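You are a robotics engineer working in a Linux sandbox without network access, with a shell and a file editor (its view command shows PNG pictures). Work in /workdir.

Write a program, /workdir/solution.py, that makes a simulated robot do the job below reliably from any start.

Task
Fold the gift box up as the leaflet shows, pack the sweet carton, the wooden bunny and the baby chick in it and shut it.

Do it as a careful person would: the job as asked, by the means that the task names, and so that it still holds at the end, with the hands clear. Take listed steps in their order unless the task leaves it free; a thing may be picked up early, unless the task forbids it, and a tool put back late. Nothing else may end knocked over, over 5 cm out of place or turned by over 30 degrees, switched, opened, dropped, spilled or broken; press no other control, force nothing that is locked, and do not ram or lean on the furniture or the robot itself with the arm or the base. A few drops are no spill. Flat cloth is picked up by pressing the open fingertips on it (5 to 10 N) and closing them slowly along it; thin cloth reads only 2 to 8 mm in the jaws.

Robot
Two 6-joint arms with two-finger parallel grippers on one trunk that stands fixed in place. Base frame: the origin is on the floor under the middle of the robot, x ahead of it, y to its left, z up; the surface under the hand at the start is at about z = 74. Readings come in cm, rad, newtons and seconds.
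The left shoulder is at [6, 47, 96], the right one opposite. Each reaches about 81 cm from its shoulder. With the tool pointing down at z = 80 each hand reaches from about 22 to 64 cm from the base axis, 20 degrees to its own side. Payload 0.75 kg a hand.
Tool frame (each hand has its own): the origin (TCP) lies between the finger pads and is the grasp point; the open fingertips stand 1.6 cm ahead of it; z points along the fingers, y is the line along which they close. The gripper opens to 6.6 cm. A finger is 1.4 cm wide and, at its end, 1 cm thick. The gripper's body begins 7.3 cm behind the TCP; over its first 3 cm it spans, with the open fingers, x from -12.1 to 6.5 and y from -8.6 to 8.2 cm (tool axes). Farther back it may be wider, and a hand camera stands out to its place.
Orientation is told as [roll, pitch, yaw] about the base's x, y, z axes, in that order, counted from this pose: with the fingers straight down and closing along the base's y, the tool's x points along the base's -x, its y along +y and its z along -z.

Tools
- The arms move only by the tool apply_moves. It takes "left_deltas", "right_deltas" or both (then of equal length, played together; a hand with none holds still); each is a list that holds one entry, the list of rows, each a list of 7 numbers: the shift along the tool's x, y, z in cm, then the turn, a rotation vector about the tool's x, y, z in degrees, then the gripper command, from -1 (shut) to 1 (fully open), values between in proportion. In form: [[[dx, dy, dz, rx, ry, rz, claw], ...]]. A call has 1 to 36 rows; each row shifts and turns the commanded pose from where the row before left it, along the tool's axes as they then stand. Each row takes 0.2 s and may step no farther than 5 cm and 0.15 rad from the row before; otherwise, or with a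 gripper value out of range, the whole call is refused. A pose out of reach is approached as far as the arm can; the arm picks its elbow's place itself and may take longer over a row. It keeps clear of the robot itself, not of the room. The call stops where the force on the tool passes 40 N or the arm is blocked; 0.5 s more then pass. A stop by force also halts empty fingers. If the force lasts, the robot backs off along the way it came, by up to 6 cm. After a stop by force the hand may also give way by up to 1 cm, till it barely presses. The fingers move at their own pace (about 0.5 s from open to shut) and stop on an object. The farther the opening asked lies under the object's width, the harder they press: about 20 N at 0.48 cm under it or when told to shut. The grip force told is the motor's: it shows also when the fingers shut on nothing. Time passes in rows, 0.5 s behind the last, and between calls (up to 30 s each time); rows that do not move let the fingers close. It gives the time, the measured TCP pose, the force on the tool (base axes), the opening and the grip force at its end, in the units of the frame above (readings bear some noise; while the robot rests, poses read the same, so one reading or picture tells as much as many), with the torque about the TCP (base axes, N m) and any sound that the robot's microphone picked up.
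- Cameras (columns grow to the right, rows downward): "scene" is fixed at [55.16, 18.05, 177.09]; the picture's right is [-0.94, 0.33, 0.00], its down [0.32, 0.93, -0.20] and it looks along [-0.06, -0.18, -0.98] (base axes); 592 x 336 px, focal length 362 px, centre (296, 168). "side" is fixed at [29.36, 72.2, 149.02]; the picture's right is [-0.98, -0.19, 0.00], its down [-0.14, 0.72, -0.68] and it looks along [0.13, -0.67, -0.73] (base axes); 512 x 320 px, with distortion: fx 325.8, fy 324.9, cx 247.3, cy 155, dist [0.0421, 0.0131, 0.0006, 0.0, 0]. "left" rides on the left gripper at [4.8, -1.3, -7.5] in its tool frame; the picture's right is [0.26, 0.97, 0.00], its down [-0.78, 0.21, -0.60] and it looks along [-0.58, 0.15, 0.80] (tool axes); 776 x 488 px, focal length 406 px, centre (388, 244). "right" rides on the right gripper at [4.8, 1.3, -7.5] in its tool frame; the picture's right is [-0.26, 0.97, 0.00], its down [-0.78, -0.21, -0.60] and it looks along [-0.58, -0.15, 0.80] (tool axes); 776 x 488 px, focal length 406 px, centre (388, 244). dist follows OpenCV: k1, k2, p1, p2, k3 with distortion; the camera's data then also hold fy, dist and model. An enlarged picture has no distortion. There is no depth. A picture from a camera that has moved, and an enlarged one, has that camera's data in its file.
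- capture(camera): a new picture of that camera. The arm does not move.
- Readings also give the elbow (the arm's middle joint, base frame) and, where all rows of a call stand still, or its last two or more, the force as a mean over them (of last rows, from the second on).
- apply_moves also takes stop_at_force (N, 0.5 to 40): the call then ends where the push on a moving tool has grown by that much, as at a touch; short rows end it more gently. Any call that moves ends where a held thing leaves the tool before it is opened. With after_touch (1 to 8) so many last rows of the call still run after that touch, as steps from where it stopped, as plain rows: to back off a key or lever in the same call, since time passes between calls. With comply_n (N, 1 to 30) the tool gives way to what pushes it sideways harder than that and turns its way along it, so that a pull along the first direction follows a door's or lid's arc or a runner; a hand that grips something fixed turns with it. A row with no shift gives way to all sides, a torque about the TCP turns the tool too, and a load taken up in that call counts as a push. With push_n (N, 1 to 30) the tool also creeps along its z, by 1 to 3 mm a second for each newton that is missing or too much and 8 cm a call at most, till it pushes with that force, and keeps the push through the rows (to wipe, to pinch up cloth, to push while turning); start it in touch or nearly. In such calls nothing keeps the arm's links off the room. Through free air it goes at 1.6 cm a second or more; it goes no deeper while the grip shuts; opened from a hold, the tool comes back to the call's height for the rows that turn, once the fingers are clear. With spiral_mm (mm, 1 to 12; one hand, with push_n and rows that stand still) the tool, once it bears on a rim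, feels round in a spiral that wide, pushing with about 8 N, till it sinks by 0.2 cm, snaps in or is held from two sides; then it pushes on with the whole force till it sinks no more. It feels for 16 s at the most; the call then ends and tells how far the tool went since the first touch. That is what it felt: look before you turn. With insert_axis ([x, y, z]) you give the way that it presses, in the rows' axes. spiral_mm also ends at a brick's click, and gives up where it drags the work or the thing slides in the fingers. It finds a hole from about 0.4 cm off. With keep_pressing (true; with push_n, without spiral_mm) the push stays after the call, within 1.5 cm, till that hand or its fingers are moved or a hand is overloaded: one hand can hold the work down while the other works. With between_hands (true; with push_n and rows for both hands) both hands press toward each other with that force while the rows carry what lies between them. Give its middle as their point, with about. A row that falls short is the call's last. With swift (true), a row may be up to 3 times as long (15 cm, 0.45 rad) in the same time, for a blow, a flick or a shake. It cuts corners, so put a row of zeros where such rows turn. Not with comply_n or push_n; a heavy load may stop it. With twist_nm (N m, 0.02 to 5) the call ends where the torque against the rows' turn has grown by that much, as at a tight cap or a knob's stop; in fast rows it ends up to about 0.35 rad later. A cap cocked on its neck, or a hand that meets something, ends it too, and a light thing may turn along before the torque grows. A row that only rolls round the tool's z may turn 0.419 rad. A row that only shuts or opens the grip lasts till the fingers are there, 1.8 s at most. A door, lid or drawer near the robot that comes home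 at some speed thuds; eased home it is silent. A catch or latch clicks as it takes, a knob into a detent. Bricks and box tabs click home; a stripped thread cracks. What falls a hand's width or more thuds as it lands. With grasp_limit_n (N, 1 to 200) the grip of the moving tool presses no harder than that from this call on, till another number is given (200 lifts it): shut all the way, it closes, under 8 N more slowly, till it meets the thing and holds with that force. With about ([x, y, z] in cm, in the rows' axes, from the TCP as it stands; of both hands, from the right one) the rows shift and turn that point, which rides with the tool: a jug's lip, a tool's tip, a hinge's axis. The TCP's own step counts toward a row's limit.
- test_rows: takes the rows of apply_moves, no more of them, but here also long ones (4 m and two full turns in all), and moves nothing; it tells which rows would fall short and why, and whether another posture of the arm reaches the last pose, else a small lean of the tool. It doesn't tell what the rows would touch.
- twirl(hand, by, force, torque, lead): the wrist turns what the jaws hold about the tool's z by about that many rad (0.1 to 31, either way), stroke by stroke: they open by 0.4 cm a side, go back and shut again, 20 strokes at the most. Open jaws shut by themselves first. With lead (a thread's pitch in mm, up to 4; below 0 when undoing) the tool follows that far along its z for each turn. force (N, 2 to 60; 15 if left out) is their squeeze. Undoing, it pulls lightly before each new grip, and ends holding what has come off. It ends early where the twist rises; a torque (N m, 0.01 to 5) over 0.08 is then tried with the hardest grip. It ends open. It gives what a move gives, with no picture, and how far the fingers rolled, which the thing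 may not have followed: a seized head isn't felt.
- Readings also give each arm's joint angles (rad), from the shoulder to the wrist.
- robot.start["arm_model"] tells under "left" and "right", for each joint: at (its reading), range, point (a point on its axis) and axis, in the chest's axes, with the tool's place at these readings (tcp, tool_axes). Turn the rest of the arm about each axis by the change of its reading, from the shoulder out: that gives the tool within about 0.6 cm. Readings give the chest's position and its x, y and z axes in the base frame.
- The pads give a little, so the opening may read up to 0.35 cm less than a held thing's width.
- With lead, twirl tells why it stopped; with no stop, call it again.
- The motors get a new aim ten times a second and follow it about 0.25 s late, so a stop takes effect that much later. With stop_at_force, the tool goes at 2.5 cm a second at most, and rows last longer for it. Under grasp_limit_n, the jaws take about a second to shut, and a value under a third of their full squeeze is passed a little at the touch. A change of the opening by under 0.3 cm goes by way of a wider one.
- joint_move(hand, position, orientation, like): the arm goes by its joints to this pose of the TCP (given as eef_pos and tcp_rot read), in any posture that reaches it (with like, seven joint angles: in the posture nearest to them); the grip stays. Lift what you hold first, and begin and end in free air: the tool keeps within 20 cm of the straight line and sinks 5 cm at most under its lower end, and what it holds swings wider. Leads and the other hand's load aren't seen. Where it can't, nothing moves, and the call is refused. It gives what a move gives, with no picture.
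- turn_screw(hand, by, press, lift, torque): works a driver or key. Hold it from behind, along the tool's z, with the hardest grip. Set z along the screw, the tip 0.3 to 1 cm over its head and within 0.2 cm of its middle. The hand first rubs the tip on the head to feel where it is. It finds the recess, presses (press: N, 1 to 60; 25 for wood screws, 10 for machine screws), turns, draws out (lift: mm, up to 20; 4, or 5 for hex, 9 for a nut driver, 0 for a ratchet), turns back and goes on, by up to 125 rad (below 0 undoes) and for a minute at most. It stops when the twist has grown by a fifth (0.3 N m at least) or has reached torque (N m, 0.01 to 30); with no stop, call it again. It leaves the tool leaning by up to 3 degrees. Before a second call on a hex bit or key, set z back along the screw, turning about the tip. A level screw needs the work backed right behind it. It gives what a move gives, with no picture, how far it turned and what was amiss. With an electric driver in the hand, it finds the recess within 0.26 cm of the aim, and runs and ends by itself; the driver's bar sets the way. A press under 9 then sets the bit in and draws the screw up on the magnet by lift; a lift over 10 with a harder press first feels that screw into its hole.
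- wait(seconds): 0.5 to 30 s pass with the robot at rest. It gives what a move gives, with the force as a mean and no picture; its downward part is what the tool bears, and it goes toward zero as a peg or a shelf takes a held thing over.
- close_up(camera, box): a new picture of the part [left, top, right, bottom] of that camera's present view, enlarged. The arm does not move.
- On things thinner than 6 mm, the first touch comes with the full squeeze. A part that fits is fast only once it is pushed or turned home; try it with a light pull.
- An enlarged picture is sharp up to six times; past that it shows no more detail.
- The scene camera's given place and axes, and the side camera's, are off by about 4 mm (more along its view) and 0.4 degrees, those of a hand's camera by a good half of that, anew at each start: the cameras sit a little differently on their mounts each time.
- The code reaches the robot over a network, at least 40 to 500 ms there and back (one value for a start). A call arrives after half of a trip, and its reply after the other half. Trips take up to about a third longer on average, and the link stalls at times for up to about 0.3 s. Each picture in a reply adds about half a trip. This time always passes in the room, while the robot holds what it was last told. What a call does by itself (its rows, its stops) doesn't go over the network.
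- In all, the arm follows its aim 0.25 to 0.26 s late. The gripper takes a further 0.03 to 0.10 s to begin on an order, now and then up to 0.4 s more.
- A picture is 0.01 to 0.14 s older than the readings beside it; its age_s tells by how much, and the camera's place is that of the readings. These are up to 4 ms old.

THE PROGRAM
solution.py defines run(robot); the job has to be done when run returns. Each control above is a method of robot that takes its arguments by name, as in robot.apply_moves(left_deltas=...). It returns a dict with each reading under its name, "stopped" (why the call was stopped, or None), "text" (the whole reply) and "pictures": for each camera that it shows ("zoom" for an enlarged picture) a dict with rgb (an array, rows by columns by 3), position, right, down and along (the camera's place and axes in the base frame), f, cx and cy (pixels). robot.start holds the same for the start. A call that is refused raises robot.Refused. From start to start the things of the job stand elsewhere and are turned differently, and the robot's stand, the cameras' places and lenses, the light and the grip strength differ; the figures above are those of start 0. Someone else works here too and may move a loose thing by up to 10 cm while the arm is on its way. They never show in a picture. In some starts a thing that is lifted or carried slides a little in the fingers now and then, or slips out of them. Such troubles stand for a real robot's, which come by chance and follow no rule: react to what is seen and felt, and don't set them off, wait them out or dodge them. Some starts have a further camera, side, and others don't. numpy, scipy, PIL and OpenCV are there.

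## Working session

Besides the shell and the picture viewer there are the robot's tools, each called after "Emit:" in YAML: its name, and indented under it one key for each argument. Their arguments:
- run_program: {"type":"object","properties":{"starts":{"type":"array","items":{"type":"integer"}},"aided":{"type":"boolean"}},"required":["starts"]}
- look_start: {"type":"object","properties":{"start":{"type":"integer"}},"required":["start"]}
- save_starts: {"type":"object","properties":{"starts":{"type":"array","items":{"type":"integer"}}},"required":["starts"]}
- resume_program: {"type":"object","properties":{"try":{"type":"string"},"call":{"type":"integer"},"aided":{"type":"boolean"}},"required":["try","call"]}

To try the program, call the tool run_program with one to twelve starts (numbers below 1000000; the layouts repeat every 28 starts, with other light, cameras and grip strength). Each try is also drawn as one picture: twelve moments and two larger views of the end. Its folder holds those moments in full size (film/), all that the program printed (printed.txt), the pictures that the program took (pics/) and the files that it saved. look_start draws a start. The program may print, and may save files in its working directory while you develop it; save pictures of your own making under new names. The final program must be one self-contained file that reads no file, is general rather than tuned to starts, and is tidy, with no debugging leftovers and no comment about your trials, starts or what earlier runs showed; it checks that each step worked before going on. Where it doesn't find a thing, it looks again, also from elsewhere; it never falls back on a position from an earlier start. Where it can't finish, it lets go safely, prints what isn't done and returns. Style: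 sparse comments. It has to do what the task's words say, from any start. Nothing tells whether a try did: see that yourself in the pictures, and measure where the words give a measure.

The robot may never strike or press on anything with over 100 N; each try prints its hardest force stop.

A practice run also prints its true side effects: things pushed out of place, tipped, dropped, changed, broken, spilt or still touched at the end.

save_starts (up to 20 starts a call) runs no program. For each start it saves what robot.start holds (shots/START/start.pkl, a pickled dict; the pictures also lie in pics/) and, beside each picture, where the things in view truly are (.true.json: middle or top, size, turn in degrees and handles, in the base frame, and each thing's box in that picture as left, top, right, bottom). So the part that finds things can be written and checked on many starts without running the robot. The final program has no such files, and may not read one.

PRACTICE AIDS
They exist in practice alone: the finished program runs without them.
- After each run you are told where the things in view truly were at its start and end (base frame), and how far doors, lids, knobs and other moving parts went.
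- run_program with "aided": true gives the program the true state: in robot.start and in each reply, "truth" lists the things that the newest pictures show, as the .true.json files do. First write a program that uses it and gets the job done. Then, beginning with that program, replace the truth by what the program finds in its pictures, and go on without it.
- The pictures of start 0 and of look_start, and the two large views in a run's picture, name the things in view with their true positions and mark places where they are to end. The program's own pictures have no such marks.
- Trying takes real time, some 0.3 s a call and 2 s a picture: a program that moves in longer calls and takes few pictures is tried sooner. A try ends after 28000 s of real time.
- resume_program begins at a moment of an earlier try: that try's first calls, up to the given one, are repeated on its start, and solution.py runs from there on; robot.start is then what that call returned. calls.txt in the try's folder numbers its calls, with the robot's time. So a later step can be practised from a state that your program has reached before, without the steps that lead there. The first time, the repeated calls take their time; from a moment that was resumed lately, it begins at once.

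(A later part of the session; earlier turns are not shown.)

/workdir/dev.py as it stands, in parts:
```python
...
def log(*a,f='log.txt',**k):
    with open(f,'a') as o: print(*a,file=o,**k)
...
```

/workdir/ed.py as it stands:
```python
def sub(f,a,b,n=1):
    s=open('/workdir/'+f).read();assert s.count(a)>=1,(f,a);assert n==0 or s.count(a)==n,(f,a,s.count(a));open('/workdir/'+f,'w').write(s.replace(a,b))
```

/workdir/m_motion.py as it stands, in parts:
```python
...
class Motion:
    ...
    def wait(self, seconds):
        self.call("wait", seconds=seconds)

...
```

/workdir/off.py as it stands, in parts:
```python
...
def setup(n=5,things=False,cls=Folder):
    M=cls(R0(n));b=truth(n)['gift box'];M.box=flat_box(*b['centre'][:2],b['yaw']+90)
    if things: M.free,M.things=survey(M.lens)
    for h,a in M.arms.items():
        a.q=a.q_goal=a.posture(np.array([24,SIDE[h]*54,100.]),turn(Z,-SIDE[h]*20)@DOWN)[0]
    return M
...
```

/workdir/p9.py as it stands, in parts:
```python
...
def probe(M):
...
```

Emit:
run_program:
  starts: [1003,1031,13,24,3,30,1017,1024,50,1006]
  aided: true

```text
start 1003: the program ran to its end; ended at 99 s after 51 calls; force stops 0; side effects: gift box is still touched; picture: runs/078_start1003/film.png
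truly, at the start (base frame, cm): gift box middle [37.1, 17.2, 74.1], turned -82.0 degrees; sweet carton middle [29.5, -20.2, 75.5], turned 84.0 degrees; gift box inside top [37.5, 17.3, 74.2], turned -82.0 degrees; wooden bunny middle [37.7, -20.7, 75.3], turned -6.0 degrees; baby chick middle [45.6, -22.0, 76.1], turned 84.0 degrees; gift tray middle [37.4, -21.1, 74.5], turned 84.0 degrees; gift box right front ear middle [30.5, 5.0, 74.1], turned to -0.0 degrees (shut 90.0, open 0.0); gift box front wall middle [28.8, 16.1, 74.1], turned to 0.0 degrees (shut 90.0, open 0.0); gift box right outer wall middle [38.8, 5.3, 74.1], turned to -0.0 degrees (shut 90.0, open 0.0); gift box right wall top middle [39.2, 2.1, 74.1], turned to 0.0 degrees (shut 90.0, open 0.0); gift box right inner wall middle [39.7, -1.1, 74.1], turned to 0.0 degrees (shut 90.0, open 0.0); gift box left front ear middle [27.4, 27.2, 74.1], turned to -0.0 degrees (shut 90.0, open 0.0); gift box right back ear middle [46.7, 7.3, 74.1], turned to 0.0 degrees (shut 90.0, open 0.0); gift box back wall middle [45.3, 18.4, 74.1], turned to -0.0 degrees (shut 90.0, open 0.0); gift box left outer wall middle [35.4, 29.2, 74.1], turned to -0.0 degrees (shut 90.0, open 0.0); gift box left wall top middle [34.9, 32.4, 74.1], turned to 0.0 degrees (shut 90.0, open 0.0)
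truly, at the end (base frame, cm): gift box middle [37.1, 17.2, 74.1], turned -82.0 degrees; sweet carton middle [29.5, -20.2, 75.5], turned 84.0 degrees; gift box inside top [37.5, 17.3, 74.2], turned -82.0 degrees; wooden bunny middle [37.7, -20.7, 75.3], turned -6.0 degrees; baby chick middle [45.6, -22.0, 76.1], turned 84.0 degrees; gift box right outer wall middle [38.8, 5.3, 74.1], turned to 0.0 degrees (shut 90.0, open 0.0); gift box right front ear middle [30.5, 5.0, 74.1], turned to 0.0 degrees (shut 90.0, open 0.0); gift box right wall top middle [39.2, 2.1, 74.1], turned to -0.0 degrees (shut 90.0, open 0.0); gift box front wall middle [28.8, 16.1, 74.1], turned to 0.1 degrees (shut 90.0, open 0.0); gift box right back ear middle [46.7, 7.3, 74.1], turned to 0.0 degrees (shut 90.0, open 0.0); gift box right inner wall middle [39.7, -1.1, 74.1], turned to -0.0 degrees (shut 90.0, open 0.0); gift box back wall middle [45.3, 18.4, 74.1], turned to -0.0 degrees (shut 90.0, open 0.0); gift box right lid wing middle [55.1, 9.2, 74.1], turned to 0.0 degrees (shut 90.0, open 0.0); gift box lid middle [53.5, 19.6, 74.1], turned to 0.0 degrees (shut 90.0, open 0.0); gift box left outer wall middle [35.4, 29.2, 74.1], turned to 0.0 degrees (shut 90.0, open 0.0); gift box left front ear middle [27.4, 27.2, 74.1], turned to -0.0 degrees (shut 90.0, open 0.0)
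truly, parts that move: gift box right front ear turns from 90 (shut) to 0 (open) degrees: -0 at the start, -0 to -0 on the way, 0 at the end; gift box front wall turns from 90 (shut) to 0 (open) degrees: 0 at the start, 0 to 0.1 on the way, 0.1 at the end; gift box right outer wall turns from 90 (shut) to 0 (open) degrees: -0 at the start, -0 to -0 on the way, 0 at the end; gift box right wall top turns from 90 (shut) to 0 (open) degrees: 0 at the start, 0 to 0 on the way, -0 at the end; gift box right inner wall turns from 90 (shut) to 0 (open) degrees: 0 at the start, 0 to 0 on the way, -0 at the end; gift box left front ear turns from 90 (shut) to 0 (open) degrees: -0 at the start, -0 to -0 on the way, -0 at the end; gift box right back ear turns from 90 (shut) to 0 (open) degrees: 0 at the start, 0 to 0 on the way, 0 at the end; gift box back wall turns from 90 (shut) to 0 (open) degrees: -0 at the start, -0 to -0 on the way, -0 at the end

start 1031: the program ran to its end; ended at 102 s after 51 calls; force stops 0; side effects: gift box is still touched; picture: runs/078_start1031/film.png
truly, at the start (base frame, cm): gift box middle [37.1, 17.2, 74.1], turned -82.0 degrees; sweet carton middle [29.5, -20.2, 75.5], turned 84.0 degrees; gift box inside top [37.5, 17.3, 74.2], turned -82.0 degrees; wooden bunny middle [37.7, -20.7, 75.3], turned -6.0 degrees; baby chick middle [45.6, -22.0, 76.1], turned 84.0 degrees; gift tray middle [37.4, -21.1, 74.5], turned 84.0 degrees; gift box right front ear middle [30.5, 5.0, 74.1], turned to -0.0 degrees (shut 90.0, open 0.0); gift box front wall middle [28.8, 16.1, 74.1], turned to 0.0 degrees (shut 90.0, open 0.0); gift box right inner wall middle [39.7, -1.1, 74.1], turned to 0.0 degrees (shut 90.0,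 open 0.0); gift box right outer wall middle [38.8, 5.3, 74.1], turned to -0.0 degrees (shut 90.0, open 0.0); gift box right wall top middle [39.2, 2.1, 74.1], turned to 0.0 degrees (shut 90.0, open 0.0); gift box left front ear middle [27.4, 27.2, 74.1], turned to -0.0 degrees (shut 90.0, open 0.0); gift box right back ear middle [46.7, 7.3, 74.1], turned to 0.0 degrees (shut 90.0, open 0.0); gift box back wall middle [45.3, 18.4, 74.1], turned to -0.0 degrees (shut 90.0, open 0.0); gift box left outer wall middle [35.4, 29.2, 74.1], turned to -0.0 degrees (shut 90.0, open 0.0); gift box left wall top middle [34.9, 32.4, 74.1], turned to 0.0 degrees (shut 90.0, open 0.0)
truly, at the end (base frame, cm): gift box middle [37.1, 17.2, 74.1], turned -82.0 degrees; sweet carton middle [29.5, -20.2, 75.5], turned 84.0 degrees; gift box inside top [37.5, 17.3, 74.2], turned -82.0 degrees; wooden bunny middle [37.7, -20.7, 75.3], turned -6.0 degrees; baby chick middle [45.6, -22.0, 76.1], turned 84.0 degrees; gift box right outer wall middle [38.8, 5.3, 74.1], turned to 0.0 degrees (shut 90.0, open 0.0); gift box right front ear middle [30.5, 5.0, 74.1], turned to 0.0 degrees (shut 90.0, open 0.0); gift box right wall top middle [39.2, 2.1, 74.1], turned to -0.0 degrees (shut 90.0, open 0.0); gift box front wall middle [28.8, 16.1, 74.1], turned to 0.1 degrees (shut 90.0, open 0.0); gift box right back ear middle [46.7, 7.3, 74.1], turned to 0.0 degrees (shut 90.0, open 0.0); gift box right inner wall middle [39.7, -1.1, 74.1], turned to -0.0 degrees (shut 90.0, open 0.0); gift box back wall middle [45.3, 18.4, 74.1], turned to -0.0 degrees (shut 90.0, open 0.0); gift box right lid wing middle [55.1, 9.2, 74.1], turned to 0.0 degrees (shut 90.0, open 0.0); gift box left outer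 wall middle [35.4, 29.2, 74.1], turned to 0.0 degrees (shut 90.0, open 0.0); gift box lid middle [53.5, 19.6, 74.1], turned to -0.0 degrees (shut 90.0, open 0.0); gift box left front ear middle [27.4, 27.2, 74.1], turned to -0.0 degrees (shut 90.0, open 0.0)
truly, parts that move: gift box right front ear turns from 90 (shut) to 0 (open) degrees: -0 at the start, -0 to -0 on the way, 0 at the end; gift box front wall turns from 90 (shut) to 0 (open) degrees: 0 at the start, 0 to 0.1 on the way, 0.1 at the end; gift box right inner wall turns from 90 (shut) to 0 (open) degrees: 0 at the start, 0 to 0 on the way, -0 at the end; gift box right outer wall turns from 90 (shut) to 0 (open) degrees: -0 at the start, -0 to -0 on the way, 0 at the end; gift box right wall top turns from 90 (shut) to 0 (open) degrees: 0 at the start, 0 to 0 on the way, -0 at the end; gift box left front ear turns from 90 (shut) to 0 (open) degrees: -0 at the start, -0 to -0 on the way, -0 at the end; gift box right back ear turns from 90 (shut) to 0 (open) degrees: 0 at the start, 0 to 0 on the way, 0 at the end; gift box back wall turns from 90 (shut) to 0 (open) degrees: -0 at the start, -0 to -0 on the way, -0 at the end

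start 13: the program ran to its end; ended at 109 s after 51 calls; force stops 0; side effects: gift box is still touched; picture: runs/078_start13/film.png
truly, at the start (base frame, cm): gift box middle [33.5, 16.0, 74.1], turned -76.0 degrees; sweet carton middle [29.9, -26.0, 75.5], turned 126.0 degrees; gift box inside top [33.9, 16.1, 74.2], turned -76.0 degrees; wooden bunny middle [36.3, -20.8, 75.3], turned 36.0 degrees; baby chick middle [43.0, -16.4, 76.1], turned 126.0 degrees; gift box right outer wall middle [36.3, 4.2, 74.1], turned to -0.0 degrees (shut 90.0, open 0.0); gift box front wall middle [25.4, 14.0, 74.1], turned to 0.0 degrees (shut 90.0, open 0.0); gift box right front ear middle [28.2, 3.2, 74.1], turned to -0.0 degrees (shut 90.0, open 0.0); gift box back wall middle [41.6, 17.9, 74.1], turned to -0.0 degrees (shut 90.0, open 0.0); gift box right wall top middle [37.1, 1.1, 74.1], turned to 0.0 degrees (shut 90.0, open 0.0); gift box right back ear middle [44.1, 7.0, 74.1], turned to 0.0 degrees (shut 90.0, open 0.0); gift box right inner wall middle [37.8, -2.0, 74.1], turned to 0.0 degrees (shut 90.0, open 0.0); gift box left outer wall middle [30.6, 27.7, 74.1], turned to -0.0 degrees (shut 90.0, open 0.0); gift box left front ear middle [22.9, 24.9, 74.1], turned to -0.0 degrees (shut 90.0, open 0.0); gift box left back ear middle [38.8, 28.8, 74.1], turned to 0.0 degrees (shut 90.0, open 0.0); gift box lid middle [49.6, 19.9, 74.1], turned to -0.0 degrees (shut 90.0, open 0.0)
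truly, at the end (base frame, cm): gift box middle [33.5, 16.0, 74.1], turned -76.0 degrees; sweet carton middle [29.9, -26.0, 75.5], turned 126.0 degrees; gift box inside top [33.9, 16.1, 74.2], turned -76.0 degrees; wooden bunny middle [36.3, -20.8, 75.3], turned 36.0 degrees; baby chick middle [43.0, -16.4, 76.1], turned 126.0 degrees; gift box right outer wall middle [36.3, 4.2, 74.1], turned to 0.0 degrees (shut 90.0, open 0.0); gift box right front ear middle [28.2, 3.2, 74.1], turned to 0.0 degrees (shut 90.0, open 0.0); gift box front wall middle [25.4, 14.0, 74.1], turned to 0.0 degrees (shut 90.0, open 0.0); gift box right wall top middle [37.1, 1.1, 74.1], turned to -0.0 degrees (shut 90.0, open 0.0); gift box right back ear middle [44.1, 7.0, 74.1], turned to 0.0 degrees (shut 90.0, open 0.0); gift box back wall middle [41.6, 17.9, 74.1], turned to -0.0 degrees (shut 90.0, open 0.0); gift box right inner wall middle [37.8, -2.0, 74.1], turned to -0.0 degrees (shut 90.0, open 0.0); gift box left outer wall middle [30.6, 27.7, 74.1], turned to 0.0 degrees (shut 90.0, open 0.0); gift box left front ear middle [22.9, 24.9, 74.1], turned to 0.0 degrees (shut 90.0, open 0.0); gift box right lid wing middle [52.2, 9.7, 74.1], turned to 0.0 degrees (shut 90.0, open 0.0); gift box lid middle [49.6, 19.9, 74.1], turned to -0.0 degrees (shut 90.0, open 0.0)
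truly, parts that move: gift box right outer wall turns from 90 (shut) to 0 (open) degrees: -0 at the start, -0 to -0 on the way, 0 at the end; gift box front wall turns from 90 (shut) to 0 (open) degrees: 0 at the start, 0 to 0 on the way, 0 at the end; gift box right front ear turns from 90 (shut) to 0 (open) degrees: -0 at the start, -0 to -0 on the way, 0 at the end; gift box back wall turns from 90 (shut) to 0 (open) degrees: -0 at the start, -0 to -0 on the way, -0 at the end; gift box right wall top turns from 90 (shut) to 0 (open) degrees: 0 at the start, 0 to 0 on the way, -0 at the end; gift box right back ear turns from 90 (shut) to 0 (open) degrees: 0 at the start, 0 to 0 on the way, 0 at the end; gift box right inner wall turns from 90 (shut) to 0 (open) degrees: 0 at the start, 0 to 0 on the way, -0 at the end; gift box left outer wall turns from 90 (shut) to 0 (open) degrees: -0 at the start, -0 to -0 on the way, 0 at the end

start 24: the program ran to its end; ended at 110 s after 53 calls; force stops 0; side effects: gift box is still touched; picture: runs/078_start24/film.png
truly, at the start (base frame, cm): gift box middle [36.8, 11.9, 74.1], turned -114.0 degrees; sweet carton middle [58.1, -22.1, 75.5], turned -98.0 degrees; gift box inside top [37.2, 11.8, 74.2], turned -114.0 degrees; wooden bunny middle [49.9, -21.4, 75.3], turned 172.0 degrees; baby chick middle [42.0, -19.9, 76.1], turned -98.0 degrees; gift box right inner wall middle [29.3, -5.0, 74.1], turned to 0.0 degrees (shut 90.0, open 0.0); gift box right wall top middle [30.6, -2.1, 74.1], turned to 0.0 degrees (shut 90.0, open 0.0); gift box right front ear middle [24.8, 5.0, 74.1], turned to -0.0 degrees (shut 90.0, open 0.0); gift box right outer wall middle [31.9, 0.9, 74.1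], turned to -0.0 degrees (shut 90.0, open 0.0); gift box right back ear middle [39.7, -1.6, 74.1], turned to 0.0 degrees (shut 90.0, open 0.0); gift box front wall middle [29.2, 15.3, 74.1], turned to 0.0 degrees (shut 90.0, open 0.0); gift box right lid wing middle [47.8, -4.4, 74.1], turned to 0.0 degrees (shut 90.0, open 0.0); gift tray middle [50.2, -21.0, 74.5], turned -98.0 degrees; gift box back wall middle [44.4, 8.5, 74.1], turned to -0.0 degrees (shut 90.0, open 0.0); gift box left front ear middle [33.8, 25.5, 74.1], turned to -0.0 degrees (shut 90.0, open 0.0); gift box left outer wall middle [41.7, 23.0, 74.1], turned to -0.0 degrees (shut 90.0, open 0.0)
truly, at the end (base frame, cm): gift box middle [36.8, 11.9, 74.1], turned -114.0 degrees; sweet carton middle [58.1, -22.1, 75.5], turned -98.0 degrees; gift box inside top [37.2, 11.8, 74.2], turned -114.0 degrees; wooden bunny middle [49.9, -21.4, 75.3], turned 172.0 degrees; baby chick middle [42.0, -19.9, 76.1], turned -98.0 degrees; gift box right outer wall middle [31.9, 0.9, 74.1], turned to 0.0 degrees (shut 90.0, open 0.0); gift box right front ear middle [24.8, 5.0, 74.1], turned to 0.0 degrees (shut 90.0, open 0.0); gift box front wall middle [29.2, 15.3, 74.1], turned to 0.0 degrees (shut 90.0, open 0.0); gift box right wall top middle [30.6, -2.1, 74.1], turned to -0.0 degrees (shut 90.0, open 0.0); gift box right back ear middle [39.7, -1.6, 74.1], turned to 0.0 degrees (shut 90.0, open 0.0); gift box back wall middle [44.4, 8.5, 74.1], turned to 0.0 degrees (shut 90.0, open 0.0); gift box right inner wall middle [29.3, -5.0, 74.1], turned to -0.0 degrees (shut 90.0, open 0.0); gift box left outer wall middle [41.7, 23.0, 74.1], turned to -0.0 degrees (shut 90.0, open 0.0); gift box left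 front ear middle [33.8, 25.5, 74.1], turned to -0.0 degrees (shut 90.0, open 0.0); gift box right lid wing middle [47.8, -4.4, 74.1], turned to 0.0 degrees (shut 90.0, open 0.0); gift box lid middle [51.9, 5.2, 74.1], turned to -0.0 degrees (shut 90.0, open 0.0)
truly, parts that move: gift box right inner wall turns from 90 (shut) to 0 (open) degrees: 0 at the start, 0 to 0 on the way, -0 at the end; gift box right wall top turns from 90 (shut) to 0 (open) degrees: 0 at the start, 0 to 0 on the way, -0 at the end; gift box right front ear turns from 90 (shut) to 0 (open) degrees: -0 at the start, -0 to -0 on the way, 0 at the end; gift box right outer wall turns from 90 (shut) to 0 (open) degrees: -0 at the start, -0 to -0 on the way, 0 at the end; gift box right back ear turns from 90 (shut) to 0 (open) degrees: 0 at the start, 0 to 0 on the way, 0 at the end; gift box front wall turns from 90 (shut) to 0 (open) degrees: 0 at the start, 0 to 0 on the way, 0 at the end; gift box right lid wing turns from 90 (shut) to 0 (open) degrees: 0 at the start, 0 to 0 on the way, 0 at the end; gift box back wall turns from 90 (shut) to 0 (open) degrees: -0 at the start, -0 to -0 on the way, 0 at the end

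start 3: the program ran to its end; ended at 108 s after 51 calls; force stops 0; side effects: gift box is still touched; picture: runs/078_start3/film.png
truly, at the start (base frame, cm): gift box middle [32.3, 2.9, 74.1], turned -105.0 degrees; sweet carton middle [41.2, -26.6, 75.5], turned 18.0 degrees; gift box inside top [32.7, 2.8, 74.2], turned -105.0 degrees; wooden bunny middle [44.2, -34.3, 75.3], turned -72.0 degrees; baby chick middle [46.3, -42.0, 76.1], turned 18.0 degrees; gift box right outer wall middle [29.2, -8.8, 74.1], turned to -0.0 degrees (shut 90.0, open 0.0); gift box front wall middle [24.3, 5.0, 74.1], turned to 0.0 degrees (shut 90.0, open 0.0); gift box right wall top middle [28.4, -12.0, 74.1], turned to 0.0 degrees (shut 90.0, open 0.0); gift box back wall middle [40.4, 0.7, 74.1], turned to -0.0 degrees (shut 90.0, open 0.0); gift box right back ear middle [37.3, -10.1, 74.1], turned to 0.0 degrees (shut 90.0, open 0.0); gift box right inner wall middle [27.5, -15.0, 74.1], turned to 0.0 degrees (shut 90.0, open 0.0); gift box left front ear middle [27.3, 15.8, 74.1], turned to -0.0 degrees (shut 90.0, open 0.0); gift box left outer wall middle [35.4, 14.5, 74.1], turned to -0.0 degrees (shut 90.0, open 0.0); gift box left back ear middle [43.1, 11.5, 74.1], turned to 0.0 degrees (shut 90.0, open 0.0); gift box lid middle [48.3, -1.4, 74.1], turned to -0.0 degrees (shut 90.0, open 0.0); gift box right lid wing middle [45.7, -11.6, 74.1], turned to 0.0 degrees (shut 90.0, open 0.0)
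truly, at the end (base frame, cm): gift box middle [32.3, 2.9, 74.1], turned -105.0 degrees; sweet carton middle [41.2, -26.6, 75.5], turned 18.0 degrees; gift box inside top [32.7, 2.8, 74.2], turned -105.0 degrees; wooden bunny middle [44.2, -34.3, 75.3], turned -72.0 degrees; baby chick middle [46.3, -42.0, 76.1], turned 18.0 degrees; gift box left outer wall middle [35.4, 14.5, 74.1], turned to 0.0 degrees (shut 90.0, open 0.0); gift box left front ear middle [27.3, 15.8, 74.1], turned to 0.0 degrees (shut 90.0, open 0.0); gift box front wall middle [24.3, 5.0, 74.1], turned to 0.0 degrees (shut 90.0, open 0.0); gift box left wall top middle [36.3, 17.7, 74.1], turned to -0.0 degrees (shut 90.0, open 0.0); gift box left back ear middle [43.1, 11.5, 74.1], turned to 0.0 degrees (shut 90.0, open 0.0); gift box back wall middle [40.4, 0.7, 74.1], turned to -0.0 degrees (shut 90.0, open 0.0); gift box left inner wall middle [37.1, 20.7, 74.1], turned to -0.0 degrees (shut 90.0, open 0.0); gift box right outer wall middle [29.2, -8.8, 74.1], turned to 0.0 degrees (shut 90.0, open 0.0); gift box right front ear middle [21.5, -5.8, 74.1], turned to 0.0 degrees (shut 90.0, open 0.0); gift box left lid wing middle [51.2, 8.7, 74.1], turned to 0.0 degrees (shut 90.0, open 0.0); gift box lid middle [48.3, -1.4, 74.1], turned to -0.0 degrees (shut 90.0, open 0.0)
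truly, parts that move: gift box right outer wall turns from 90 (shut) to 0 (open) degrees: -0 at the start, -0 to -0 on the way, 0 at the end; gift box front wall turns from 90 (shut) to 0 (open) degrees: 0 at the start, 0 to 0 on the way, 0 at the end; gift box right wall top turns from 90 (shut) to 0 (open) degrees: 0 at the start, 0 to 0 on the way, 0 at the end; gift box back wall turns from 90 (shut) to 0 (open) degrees: -0 at the start, -0 to -0 on the way, -0 at the end; gift box right back ear turns from 90 (shut) to 0 (open) degrees: 0 at the start, 0 to 0 on the way, 0 at the end; gift box right inner wall turns from 90 (shut) to 0 (open) degrees: 0 at the start, 0 to 0 on the way, 0 at the end; gift box left front ear turns from 90 (shut) to 0 (open) degrees: -0 at the start, -0 to -0 on the way, 0 at the end; gift box left outer wall turns from 90 (shut) to 0 (open) degrees: -0 at the start, -0 to -0 on the way, 0 at the end

start 30: the program ran to its end; ended at 104 s after 51 calls; force stops 0; side effects: gift box is still touched; picture: runs/078_start30/film.png
truly, at the start (base frame, cm): gift box middle [28.3, 2.4, 74.1], turned -115.0 degrees; sweet carton middle [41.9, -26.7, 75.5], turned -64.0 degrees; gift box inside top [28.6, 2.2, 74.2], turned -115.0 degrees; wooden bunny middle [34.7, -30.7, 75.3], turned -154.0 degrees; baby chick middle [27.3, -33.9, 76.1], turned -64.0 degrees; gift box back wall middle [35.8, -1.2, 74.1], turned to -0.0 degrees (shut 90.0, open 0.0); gift box left back ear middle [40.4, 9.0, 74.1], turned to 0.0 degrees (shut 90.0, open 0.0); gift box lid middle [43.2, -4.7, 74.1], turned to -0.0 degrees (shut 90.0, open 0.0); gift box left outer wall middle [33.4, 13.4, 74.1], turned to -0.0 degrees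 (shut 90.0, open 0.0); gift box left lid wing middle [47.8, 4.8, 74.1], turned to 0.0 degrees (shut 90.0, open 0.0); gift box right back ear middle [30.9, -11.2, 74.1], turned to 0.0 degrees (shut 90.0, open 0.0); gift box left wall top middle [34.8, 16.3, 74.1], turned to 0.0 degrees (shut 90.0, open 0.0); gift box front wall middle [20.7, 6.0, 74.1], turned to 0.0 degrees (shut 90.0, open 0.0); gift box right outer wall middle [23.1, -8.5, 74.1], turned to -0.0 degrees (shut 90.0, open 0.0); gift box right lid wing middle [38.9, -14.2, 74.1], turned to 0.0 degrees (shut 90.0, open 0.0); gift box tuck flap middle [50.4, -8.1, 74.1], turned to -0.0 degrees (shut 90.0, open 0.0)
truly, at the end (base frame, cm): gift box middle [28.3, 2.4, 74.1], turned -115.0 degrees; sweet carton middle [41.9, -26.7, 75.5], turned -64.0 degrees; gift box inside top [28.6, 2.2, 74.2], turned -115.0 degrees; wooden bunny middle [34.7, -30.7, 75.3], turned -154.0 degrees; baby chick middle [27.3, -33.9, 76.1], turned -64.0 degrees; gift box left outer wall middle [33.4, 13.4, 74.1], turned to 0.0 degrees (shut 90.0, open 0.0); gift box left front ear middle [25.6, 16.0, 74.1], turned to 0.0 degrees (shut 90.0, open 0.0); gift box front wall middle [20.7, 6.0, 74.1], turned to 0.0 degrees (shut 90.0, open 0.0); gift box left wall top middle [34.8, 16.3, 74.1], turned to -0.0 degrees (shut 90.0, open 0.0); gift box left back ear middle [40.4, 9.0, 74.1], turned to 0.0 degrees (shut 90.0, open 0.0); gift box back wall middle [35.8, -1.2, 74.1], turned to -0.0 degrees (shut 90.0, open 0.0); gift box left inner wall middle [36.2, 19.1, 74.1], turned to -0.0 degrees (shut 90.0, open 0.0); gift box right outer wall middle [23.1, -8.5, 74.1], turned to 0.0 degrees (shut 90.0, open 0.0); gift box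 right front ear middle [16.1, -4.2, 74.1], turned to 0.0 degrees (shut 90.0, open 0.0); gift box left lid wing middle [47.8, 4.8, 74.1], turned to 0.0 degrees (shut 90.0, open 0.0); gift box lid middle [43.2, -4.7, 74.1], turned to -0.0 degrees (shut 90.0, open 0.0)
truly, parts that move: gift box back wall turns from 90 (shut) to 0 (open) degrees: -0 at the start, -0 to -0 on the way, -0 at the end; gift box left back ear turns from 90 (shut) to 0 (open) degrees: 0 at the start, 0 to 0 on the way, 0 at the end; gift box lid turns from 90 (shut) to 0 (open) degrees: -0 at the start, -0 to -0 on the way, -0 at the end; gift box left outer wall turns from 90 (shut) to 0 (open) degrees: -0 at the start, -0 to -0 on the way, 0 at the end; gift box left lid wing turns from 90 (shut) to 0 (open) degrees: 0 at the start, 0 to 0 on the way, 0 at the end; gift box right back ear turns from 90 (shut) to 0 (open) degrees: 0 at the start, 0 to 0 on the way, 0 at the end; gift box left wall top turns from 90 (shut) to 0 (open) degrees: 0 at the start, 0 to 0 on the way, -0 at the end; gift box front wall turns from 90 (shut) to 0 (open) degrees: 0 at the start, 0 to 0 on the way, 0 at the end

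start 1017: the program ran to its end; ended at 101 s after 51 calls; force stops 0; side effects: gift box is still touched; picture: runs/078_start1017/film.png
truly, at the start (base frame, cm): gift box middle [35.7, 10.9, 74.1], turned -107.0 degrees; sweet carton middle [51.1, -23.3, 75.5], turned -4.0 degrees; gift box inside top [36.1, 10.8, 74.2], turned -107.0 degrees; wooden bunny middle [50.9, -31.5, 75.3], turned -94.0 degrees; baby chick middle [49.9, -39.4, 76.1], turned -4.0 degrees; gift box right front ear middle [24.6, 2.7, 74.1], turned to -0.0 degrees (shut 90.0, open 0.0); gift box right outer wall middle [32.1, -0.7, 74.1], turned to -0.0 degrees (shut 90.0, open 0.0); gift box right wall top middle [31.1, -3.7, 74.1], turned to 0.0 degrees (shut 90.0, open 0.0); gift box front wall middle [27.8, 13.4, 74.1], turned to 0.0 degrees (shut 90.0, open 0.0); gift box right inner wall middle [30.2, -6.8, 74.1], turned to 0.0 degrees (shut 90.0, open 0.0); gift box right back ear middle [40.2, -2.2, 74.1], turned to 0.0 degrees (shut 90.0, open 0.0); gift tray middle [50.5, -31.2, 74.5], turned -4.0 degrees; gift box back wall middle [43.7, 8.4, 74.1], turned to -0.0 degrees (shut 90.0, open 0.0); gift box left front ear middle [31.3, 24.0, 74.1], turned to -0.0 degrees (shut 90.0, open 0.0); gift box left outer wall middle [39.3, 22.4, 74.1], turned to -0.0 degrees (shut 90.0, open 0.0); gift box right lid wing middle [48.5, -4.1, 74.1], turned to 0.0 degrees (shut 90.0, open 0.0)
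truly, at the end (base frame, cm): gift box middle [35.7, 10.9, 74.1], turned -107.0 degrees; sweet carton middle [51.1, -23.3, 75.5], turned -4.0 degrees; gift box inside top [36.1, 10.8, 74.2], turned -107.0 degrees; wooden bunny middle [50.9, -31.5, 75.3], turned -94.0 degrees; baby chick middle [49.9, -39.4, 76.1], turned -4.0 degrees; gift box front wall middle [27.8, 13.4, 74.1], turned to 0.0 degrees (shut 90.0, open 0.0); gift box right outer wall middle [32.1, -0.7, 74.1], turned to 0.0 degrees (shut 90.0, open 0.0); gift box back wall middle [43.7, 8.4, 74.1], turned to 0.0 degrees (shut 90.0, open 0.0); gift box right front ear middle [24.6, 2.7, 74.1], turned to 0.0 degrees (shut 90.0, open 0.0); gift box right wall top middle [31.1, -3.7, 74.1], turned to -0.0 degrees (shut 90.0, open 0.0); gift box right back ear middle [40.2, -2.2, 74.1], turned to 0.0 degrees (shut 90.0, open 0.0); gift box left outer wall middle [39.3, 22.4, 74.1], turned to 0.0 degrees (shut 90.0, open 0.0); gift box left front ear middle [31.3, 24.0, 74.1], turned to 0.0 degrees (shut 90.0, open 0.0); gift box right inner wall middle [30.2, -6.8, 74.1], turned to -0.0 degrees (shut 90.0, open 0.0); gift box left back ear middle [46.9, 19.1, 74.1], turned to 0.0 degrees (shut 90.0, open 0.0); gift box left wall top middle [40.3, 25.5, 74.1], turned to -0.0 degrees (shut 90.0, open 0.0)
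truly, parts that move: gift box right front ear turns from 90 (shut) to 0 (open) degrees: -0 at the start, -0 to -0 on the way, 0 at the end; gift box right outer wall turns from 90 (shut) to 0 (open) degrees: -0 at the start, -0 to -0 on the way, 0 at the end; gift box right wall top turns from 90 (shut) to 0 (open) degrees: 0 at the start, 0 to 0 on the way, -0 at the end; gift box front wall turns from 90 (shut) to 0 (open) degrees: 0 at the start, 0 to 0 on the way, 0 at the end; gift box right inner wall turns from 90 (shut) to 0 (open) degrees: 0 at the start, 0 to 0 on the way, -0 at the end; gift box right back ear turns from 90 (shut) to 0 (open) degrees: 0 at the start, 0 to 0 on the way, 0 at the end; gift box back wall turns from 90 (shut) to 0 (open) degrees: -0 at the start, -0 to -0 on the way, 0 at the end; gift box left front ear turns from 90 (shut) to 0 (open) degrees: -0 at the start, -0 to -0 on the way, 0 at the end

start 1024: the program ran to its end; ended at 207 s after 105 calls; force stops 0; side effects: gift box is still touched; picture: runs/078_start1024/film.png
truly, at the start (base frame, cm): gift box middle [33.9, 8.1, 74.1], turned -113.0 degrees; sweet carton middle [44.3, -38.0, 75.5], turned 95.0 degrees; gift box inside top [34.3, 7.9, 74.2], turned -113.0 degrees; wooden bunny middle [52.4, -36.8, 75.3], turned 5.0 degrees; baby chick middle [60.4, -36.5, 76.1], turned 95.0 degrees; gift box right outer wall middle [29.1, -3.0, 74.1], turned to -0.0 degrees (shut 90.0, open 0.0); gift box right wall top middle [27.8, -6.0, 74.1], turned to 0.0 degrees (shut 90.0, open 0.0); gift box right front ear middle [22.0, 1.1, 74.1], turned to -0.0 degrees (shut 90.0, open 0.0); gift box right inner wall middle [26.6, -8.9, 74.1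], turned to 0.0 degrees (shut 90.0, open 0.0); gift box right back ear middle [37.0, -5.4, 74.1], turned to 0.0 degrees (shut 90.0, open 0.0); gift box front wall middle [26.3, 11.4, 74.1], turned to 0.0 degrees (shut 90.0, open 0.0); gift box back wall middle [41.6, 4.8, 74.1], turned to -0.0 degrees (shut 90.0, open 0.0); gift box right lid wing middle [45.1, -8.2, 74.1], turned to 0.0 degrees (shut 90.0, open 0.0); gift box lid middle [49.2, 1.5, 74.1], turned to -0.0 degrees (shut 90.0, open 0.0); gift box left outer wall middle [38.7, 19.2, 74.1], turned to -0.0 degrees (shut 90.0, open 0.0); gift box left front ear middle [30.8, 21.6, 74.1], turned to -0.0 degrees (shut 90.0, open 0.0)
truly, at the end (base frame, cm): gift box middle [33.9, 8.2, 74.1], turned -113.0 degrees; sweet carton middle [44.3, -38.0, 75.5], turned 95.0 degrees; gift box inside top [34.3, 8.0, 74.2], turned -113.0 degrees; wooden bunny middle [52.4, -36.8, 75.3], turned 5.0 degrees; baby chick middle [60.4, -36.5, 76.1], turned 95.0 degrees; gift box front wall middle [26.3, 11.5, 74.1], turned to 0.0 degrees (shut 90.0, open 0.0); gift box right outer wall middle [29.1, -2.9, 74.1], turned to 0.0 degrees (shut 90.0, open 0.0); gift box back wall middle [41.6, 4.8, 74.1], turned to 0.0 degrees (shut 90.0, open 0.0); gift box right front ear middle [22.0, 1.1, 74.1], turned to 0.0 degrees (shut 90.0, open 0.0); gift box right wall top middle [27.8, -5.9, 74.1], turned to -0.0 degrees (shut 90.0, open 0.0); gift box right back ear middle [37.0, -5.4, 74.1], turned to 0.0 degrees (shut 90.0, open 0.0); gift box left outer wall middle [38.7, 19.3, 74.1], turned to 0.0 degrees (shut 90.0, open 0.0); gift box left front ear middle [30.9, 21.7, 74.1], turned to 0.0 degrees (shut 90.0, open 0.0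); gift box right inner wall middle [26.6, -8.8, 74.1], turned to -0.0 degrees (shut 90.0, open 0.0); gift box left back ear middle [45.9, 15.2, 74.1], turned to 0.0 degrees (shut 90.0, open 0.0); gift box left wall top middle [40.0, 22.2, 74.1], turned to -0.0 degrees (shut 90.0, open 0.0)
truly, parts that move: gift box right outer wall turns from 90 (shut) to 0 (open) degrees: -0 at the start, -0 to -0 on the way, 0 at the end; gift box right wall top turns from 90 (shut) to 0 (open) degrees: 0 at the start, 0 to 0 on the way, -0 at the end; gift box right front ear turns from 90 (shut) to 0 (open) degrees: -0 at the start, -0 to -0 on the way, 0 at the end; gift box right inner wall turns from 90 (shut) to 0 (open) degrees: 0 at the start, 0 to 0 on the way, -0 at the end; gift box right back ear turns from 90 (shut) to 0 (open) degrees: 0 at the start, 0 to 0 on the way, 0 at the end; gift box front wall turns from 90 (shut) to 0 (open) degrees: 0 at the start, 0 to 0 on the way, 0 at the end; gift box back wall turns from 90 (shut) to 0 (open) degrees: -0 at the start, -0 to -0 on the way, 0 at the end; gift box right lid wing turns from 90 (shut) to 0 (open) degrees: 0 at the start, 0 to 0 on the way, 0 at the end

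start 50: the program ran to its end; ended at 99 s after 51 calls; force stops 0; side effects: gift box is still touched; picture: runs/078_start50/film.png
truly, at the start (base frame, cm): gift box middle [38.1, 10.8, 74.1], turned -83.0 degrees; sweet carton middle [43.1, -22.4, 75.5], turned -16.0 degrees; gift box inside top [38.5, 10.8, 74.2], turned -83.0 degrees; wooden bunny middle [41.3, -30.5, 75.3], turned -106.0 degrees; baby chick middle [38.7, -38.0, 76.1], turned -16.0 degrees; gift box front wall middle [29.9, 9.7, 74.1], turned to 0.0 degrees (shut 90.0, open 0.0); gift tray middle [40.9, -30.1, 74.5], turned -16.0 degrees; gift box right front ear middle [31.4, -1.4, 74.1], turned to -0.0 degrees (shut 90.0, open 0.0); gift box right outer wall middle [39.6, -1.3, 74.1], turned to -0.0 degrees (shut 90.0, open 0.0); gift box back wall middle [46.4, 11.8, 74.1], turned to -0.0 degrees (shut 90.0, open 0.0); gift box right wall top middle [40.0, -4.5, 74.1], turned to 0.0 degrees (shut 90.0, open 0.0); gift box left front ear middle [28.6, 20.9, 74.1], turned to -0.0 degrees (shut 90.0, open 0.0); gift box right back ear middle [47.6, 0.7, 74.1], turned to 0.0 degrees (shut 90.0, open 0.0); gift box left outer wall middle [36.6, 22.8, 74.1], turned to -0.0 degrees (shut 90.0, open 0.0); gift box right inner wall middle [40.4, -7.6, 74.1], turned to 0.0 degrees (shut 90.0, open 0.0); gift box left wall top middle [36.2, 26.0, 74.1], turned to 0.0 degrees (shut 90.0, open 0.0)
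truly, at the end (base frame, cm): gift box middle [38.1, 10.8, 74.1], turned -83.0 degrees; sweet carton middle [43.1, -22.4, 75.5], turned -16.0 degrees; gift box inside top [38.5, 10.8, 74.2], turned -83.0 degrees; wooden bunny middle [41.3, -30.5, 75.3], turned -106.0 degrees; baby chick middle [38.7, -38.0, 76.1], turned -16.0 degrees; gift box front wall middle [29.8, 9.7, 74.1], turned to 0.1 degrees (shut 90.0, open 0.0); gift box right outer wall middle [39.6, -1.3, 74.1], turned to 0.0 degrees (shut 90.0, open 0.0); gift box back wall middle [46.4, 11.8, 74.1], turned to 0.0 degrees (shut 90.0, open 0.0); gift box right front ear middle [31.3, -1.4, 74.1], turned to 0.0 degrees (shut 90.0, open 0.0); gift box right wall top middle [40.0, -4.5, 74.1], turned to -0.0 degrees (shut 90.0, open 0.0); gift box right back ear middle [47.6, 0.7, 74.1], turned to 0.0 degrees (shut 90.0, open 0.0); gift box left outer wall middle [36.6, 22.8, 74.1], turned to 0.0 degrees (shut 90.0, open 0.0); gift box left front ear middle [28.6, 20.8, 74.1], turned to 0.0 degrees (shut 90.0, open 0.0); gift box right inner wall middle [40.4, -7.6, 74.1], turned to -0.0 degrees (shut 90.0, open 0.0); gift box left back ear middle [44.8, 22.9, 74.1], turned to 0.0 degrees (shut 90.0, open 0.0); gift box left wall top middle [36.2, 26.0, 74.1], turned to -0.0 degrees (shut 90.0, open 0.0)
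truly, parts that move: gift box front wall turns from 90 (shut) to 0 (open) degrees: 0 at the start, 0 to 0.1 on the way, 0.1 at the end; gift box right front ear turns from 90 (shut) to 0 (open) degrees: -0 at the start, -0 to -0 on the way, 0 at the end; gift box right outer wall turns from 90 (shut) to 0 (open) degrees: -0 at the start, -0 to -0 on the way, 0 at the end; gift box back wall turns from 90 (shut) to 0 (open) degrees: -0 at the start, -0 to -0 on the way, 0 at the end; gift box right wall top turns from 90 (shut) to 0 (open) degrees: 0 at the start, 0 to 0 on the way, -0 at the end; gift box left front ear turns from 90 (shut) to 0 (open) degrees: -0 at the start, -0 to -0 on the way, 0 at the end; gift box right back ear turns from 90 (shut) to 0 (open) degrees: 0 at the start, 0 to 0 on the way, 0 at the end; gift box left outer wall turns from 90 (shut) to 0 (open) degrees: -0 at the start, -0 to -0 on the way, 0 at the end

start 1006: the program ran to its end; ended at 98 s after 51 calls; force stops 0; side effects: gift box is still touched; picture: runs/078_start1006/film.png
truly, at the start (base frame, cm): gift box middle [33.0, 20.3, 74.1], turned -101.0 degrees; sweet carton middle [37.9, -16.3, 75.5], turned 95.0 degrees; gift box inside top [33.4, 20.2, 74.2], turned -101.0 degrees; wooden bunny middle [46.0, -15.2, 75.3], turned 5.0 degrees; baby chick middle [54.0, -15.0, 76.1], turned 95.0 degrees; gift box right outer wall middle [30.7, 8.4, 74.1], turned to -0.0 degrees (shut 90.0, open 0.0); gift box right back ear middle [39.0, 7.7, 74.1], turned to 0.0 degrees (shut 90.0, open 0.0); gift box right wall top middle [30.1, 5.2, 74.1], turned to 0.0 degrees (shut 90.0, open 0.0); gift box back wall middle [41.2, 18.7, 74.1], turned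 to -0.0 degrees (shut 90.0, open 0.0); gift box right front ear middle [22.9, 10.8, 74.1], turned to -0.0 degrees (shut 90.0, open 0.0); gift box front wall middle [24.8, 21.8, 74.1], turned to 0.0 degrees (shut 90.0, open 0.0); gift box right inner wall middle [29.5, 2.1, 74.1], turned to 0.0 degrees (shut 90.0, open 0.0); gift tray middle [45.9, -15.6, 74.5], turned 95.0 degrees; gift box right lid wing middle [47.5, 6.8, 74.1], turned to 0.0 degrees (shut 90.0, open 0.0); gift box lid middle [49.3, 17.2, 74.1], turned to -0.0 degrees (shut 90.0, open 0.0); gift box left outer wall middle [35.3, 32.2, 74.1], turned to -0.0 degrees (shut 90.0, open 0.0)
truly, at the end (base frame, cm): gift box middle [33.0, 20.3, 74.1], turned -101.0 degrees; sweet carton middle [37.9, -16.3, 75.5], turned 95.0 degrees; gift box inside top [33.4, 20.2, 74.2], turned -101.0 degrees; wooden bunny middle [46.0, -15.2, 75.3], turned 5.0 degrees; baby chick middle [54.0, -15.0, 76.1], turned 95.0 degrees; gift box right outer wall middle [30.7, 8.4, 74.1], turned to 0.0 degrees (shut 90.0, open 0.0); gift box right wall top middle [30.1, 5.2, 74.1], turned to -0.0 degrees (shut 90.0, open 0.0); gift box right front ear middle [22.9, 10.8, 74.1], turned to 0.0 degrees (shut 90.0, open 0.0); gift box right back ear middle [39.0, 7.7, 74.1], turned to 0.0 degrees (shut 90.0, open 0.0); gift box front wall middle [24.9, 21.8, 74.1], turned to 0.0 degrees (shut 90.0, open 0.0); gift box right inner wall middle [29.5, 2.1, 74.1], turned to -0.0 degrees (shut 90.0, open 0.0); gift box back wall middle [41.2, 18.7, 74.1], turned to 0.0 degrees (shut 90.0, open 0.0); gift box right lid wing middle [47.5, 6.8, 74.1], turned to 0.0 degrees (shut 90.0, open 0.0); gift box lid middle [49.3, 17.2, 74.1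], turned to -0.0 degrees (shut 90.0, open 0.0); gift box left outer wall middle [35.3, 32.2, 74.1], turned to -0.0 degrees (shut 90.0, open 0.0); gift box left front ear middle [27.1, 32.8, 74.1], turned to -0.0 degrees (shut 90.0, open 0.0)
truly, parts that move: gift box right outer wall turns from 90 (shut) to 0 (open) degrees: -0 at the start, -0 to -0 on the way, 0 at the end; gift box right back ear turns from 90 (shut) to 0 (open) degrees: 0 at the start, 0 to 0 on the way, 0 at the end; gift box right wall top turns from 90 (shut) to 0 (open) degrees: 0 at the start, 0 to 0 on the way, -0 at the end; gift box back wall turns from 90 (shut) to 0 (open) degrees: -0 at the start, -0 to -0 on the way, 0 at the end; gift box right front ear turns from 90 (shut) to 0 (open) degrees: -0 at the start, -0 to -0 on the way, 0 at the end; gift box front wall turns from 90 (shut) to 0 (open) degrees: 0 at the start, 0 to 0 on the way, 0 at the end; gift box right inner wall turns from 90 (shut) to 0 (open) degrees: 0 at the start, 0 to 0 on the way, -0 at the end; gift box right lid wing turns from 90 (shut) to 0 (open) degrees: 0 at the start, 0 to 0 on the way, 0 at the end
```

```bash
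cd /workdir; tail -12 runs/078_start3/log.txt; cat runs/078_start3/lines.txt | cut -c1-140 | head -24; cat fake.py
```

```text
  File "/workdir/p9.py", line 37, in probe
    try: trial(M,h,option[0],*VAR[(i+START)%5 if i<5 else START%2],full=i==5)
         ~~~~~^^^^^^^^^^^^^^^^^^^^^^^^^^^^^^^^^^^^^^^^^^^^^^^^^^^^^^^^^^^^^^^
  File "/workdir/p9.py", line 14, in trial
    M.attempt=1;log('\n P%.1f tw%d'%(P,tw),mom(),end=' ')
                                           ~~~^^
  File "/workdir/p9.py", line 13, in mom
    m=np.array(M.reply[g+'_moment']);c=M.arms[g].pose[1][:,1];return 'm%.1f/%.1f'%(m@unit(cross(c,Z)),m[2])
               ~~~~~~~^^^^^^^^^^^^^
KeyError: 'left_moment'

51 107s cpu29
1 time_s: 5.2
1 left_eef_pos: [24.2, 53.8, 101.87]
1 left_tcp_rot: [-0.002, 0.004, -0.349]
1 left_force: [1.6, 0.6, 1.5]
1 left_moment: [-0.03, 0.02, 0.05]
1 left_finger_gap: 6.61
1 left_finger_force: 0.1
1 left_joint angles: [-0.356, -0.541, 0.0, 2.21, -0.002, 1.477, -0.707]
1 left_elbow: [-4.04, 43.43, 124.62]
1 right_eef_pos: [42.27, -37.7, 104.0]
1 right_tcp_rot: [-0.007, 0.021, 0.003]
1 right_force: [0.3, -0.3, 0.0]
1 right_moment: [0.04, -0.02, 0.03]
1 right_finger_gap: 6.58
1 right_finger_force: 0.2
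1 right_joint angles: [0.251, 0.066, 0.0, 1.557, -0.002, 1.539, 0.248]
1 right_elbow: [13.63, -44.83, 125.47]
1 left joints allow a turn about the tool's z of: [2.269, -3.665]
1 chest position: [-0.01, -0.0, 95.99]
1 chest axes: [[1.0, 0.0, 0.0], [0.0, 1.0, 0.0], [0.0, 0.0, 1.0]]
2 right joints allow a turn about the tool's z of: [3.665, -2.269]
3 1.10 times; it has an f, cx and cy of its own
7 taken
"""offline dry run: ideal robot and ideal folding. fake.py START..."""
import sys,os;sys.path.insert(0,'/workdir')
from dev import *
import dev,off
from lib0 import truth
dev.vlog=lambda *a,**k:None
class Fake(Job):
    T=0
    def call(s,name,**a):
        for k,v in a.items():
            if k.endswith('_deltas'):
                r=np.array(v[0]);assert len(r)<37 and np.linalg.norm(r[:,:3],axis=1).max()<5 and np.radians(np.linalg.norm(r[:,3:6],axis=1).max())<.15,r
        s.T+=a.get('seconds',.7)+.2*max([len(v[0]) for k,v in a.items() if k.endswith('_deltas')]+[0])
        return {'stopped':None,'text':''}
    def play(s,plans,**a):
        super().play(plans,**a)
        for h in plans: s.arms[h].q=s.arms[h].q_goal.copy();s.arms[h].gap=3.3 if s.gift else .5
    gift=False
    def confirm(s): pass
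    def aim(s,h,g): return np.zeros(3)
    def look(s,folds): s.box=s.box.folded(folds or {})
    def find_gifts(s): s.note({})
    def choose(s,work,hold=None,**k):
        r=super().choose(work,hold,**k);s.o+=' %s%.1f'%(work.h[0],r[0]);s.low=max(r[0],s.low)
        if r[0]<0 and r[0]>-2 and WHY: s.o+='['+off.explain(s,work.h,work.plan(*r[1]),hold and hold.plan(*r[2]))+']'
        return r
    def next_step(s):
        if s.o and (s.low<LOW or 'FAIL' in s.o or 'move' in s.o and 0): print('  ',s.o,s.box.state[:3] if 'move' in s.o else '',flush=True)
        t=super().next_step();s.o=t and t[0];s.low=-99;s.gift=t and 'pack' in t[0];return t
    def perform(s,*a):
        try: return super().perform(*a)
        except Failed as e: s.o+=' FAIL '+str(e);raise
WHY=True;LOW=0
for n in map(int,sys.argv[1:]):
    M=off.setup(n,True,Fake);M.room=M.things;M.o='';T=truth(n);t0=time.process_time()
    for name,(k,d) in {'carton':('sweet carton',0),'bunny':('wooden bunny',90),'chick':('baby chick',90)}.items():
        g=find_gift(M.lens,name,M.level)
        if g is None and k in T: g=Gift(name,[*T[k]['centre'][:2],74.4],T[k]['yaw']+d)
        if g: M.gifts[name]=g
    for a in M.arms.values(): a.sent=a.fk(a.q)
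    print(n,M.box.state[:3]);M.note({})
    try: M.work();print('   done',end='')
    except Stuck as e: print('   END',e,end='')
    print(' sim %d cpu %d'%(M.T,time.process_time()-t0),flush=True)
```

```bash
cd /workdir; python3 - <<'E'
from ed import sub
sub('p9.py',"M.attempt=1;log(","M.attempt=1;M.wait(.5);log(")
E
cat > t6.py <<'E'
import sys;sys.argv=sys.argv[:1]
from fake import *
import p9
p9.true_box=lambda M:M.box;p9.log=print
M=off.setup(23,True,Fake);M.room=M.things;M.o='';M.low=0;M.robot.n=0;M.reply={'left_moment':[0,0,0],'right_moment':[0,0,0]}
for a in M.arms.values(): a.sent=a.fk(a.q)
p9.probe(M)
E
python3 t6.py | tail -3
```

```text
 P3.0 tw1 m0.0/0.0 c0 0/0 y0.0 m0.0/0.0 | 0/0 y0.0 m0.0/0.0 | 0/0 y0.0 m0.0/0.0 | 0/0 y0.0 0/0 y0.0 | end 0/0 y0.0
 P5.5 tw1 m0.0/0.0 c0 0/0 y0.0 m0.0/0.0 | 0/0 y0.0 m0.0/0.0 | 0/0 y0.0 m0.0/0.0 | 0/0 y0.0 0/0 y0.0 | end 0/0 y0.0
 P4.2 tw1 m0.0/0.0 c0 0/0 y0.0 m0.0/0.0 | 0/0 y0.0 m0.0/0.0 | 0/0 y0.0 m0.0/0.0 | 0/0 y0.0 0/0 y0.0 | 0/0 y0.0 0/0 y0.0 | end 0/0 y0.0
```

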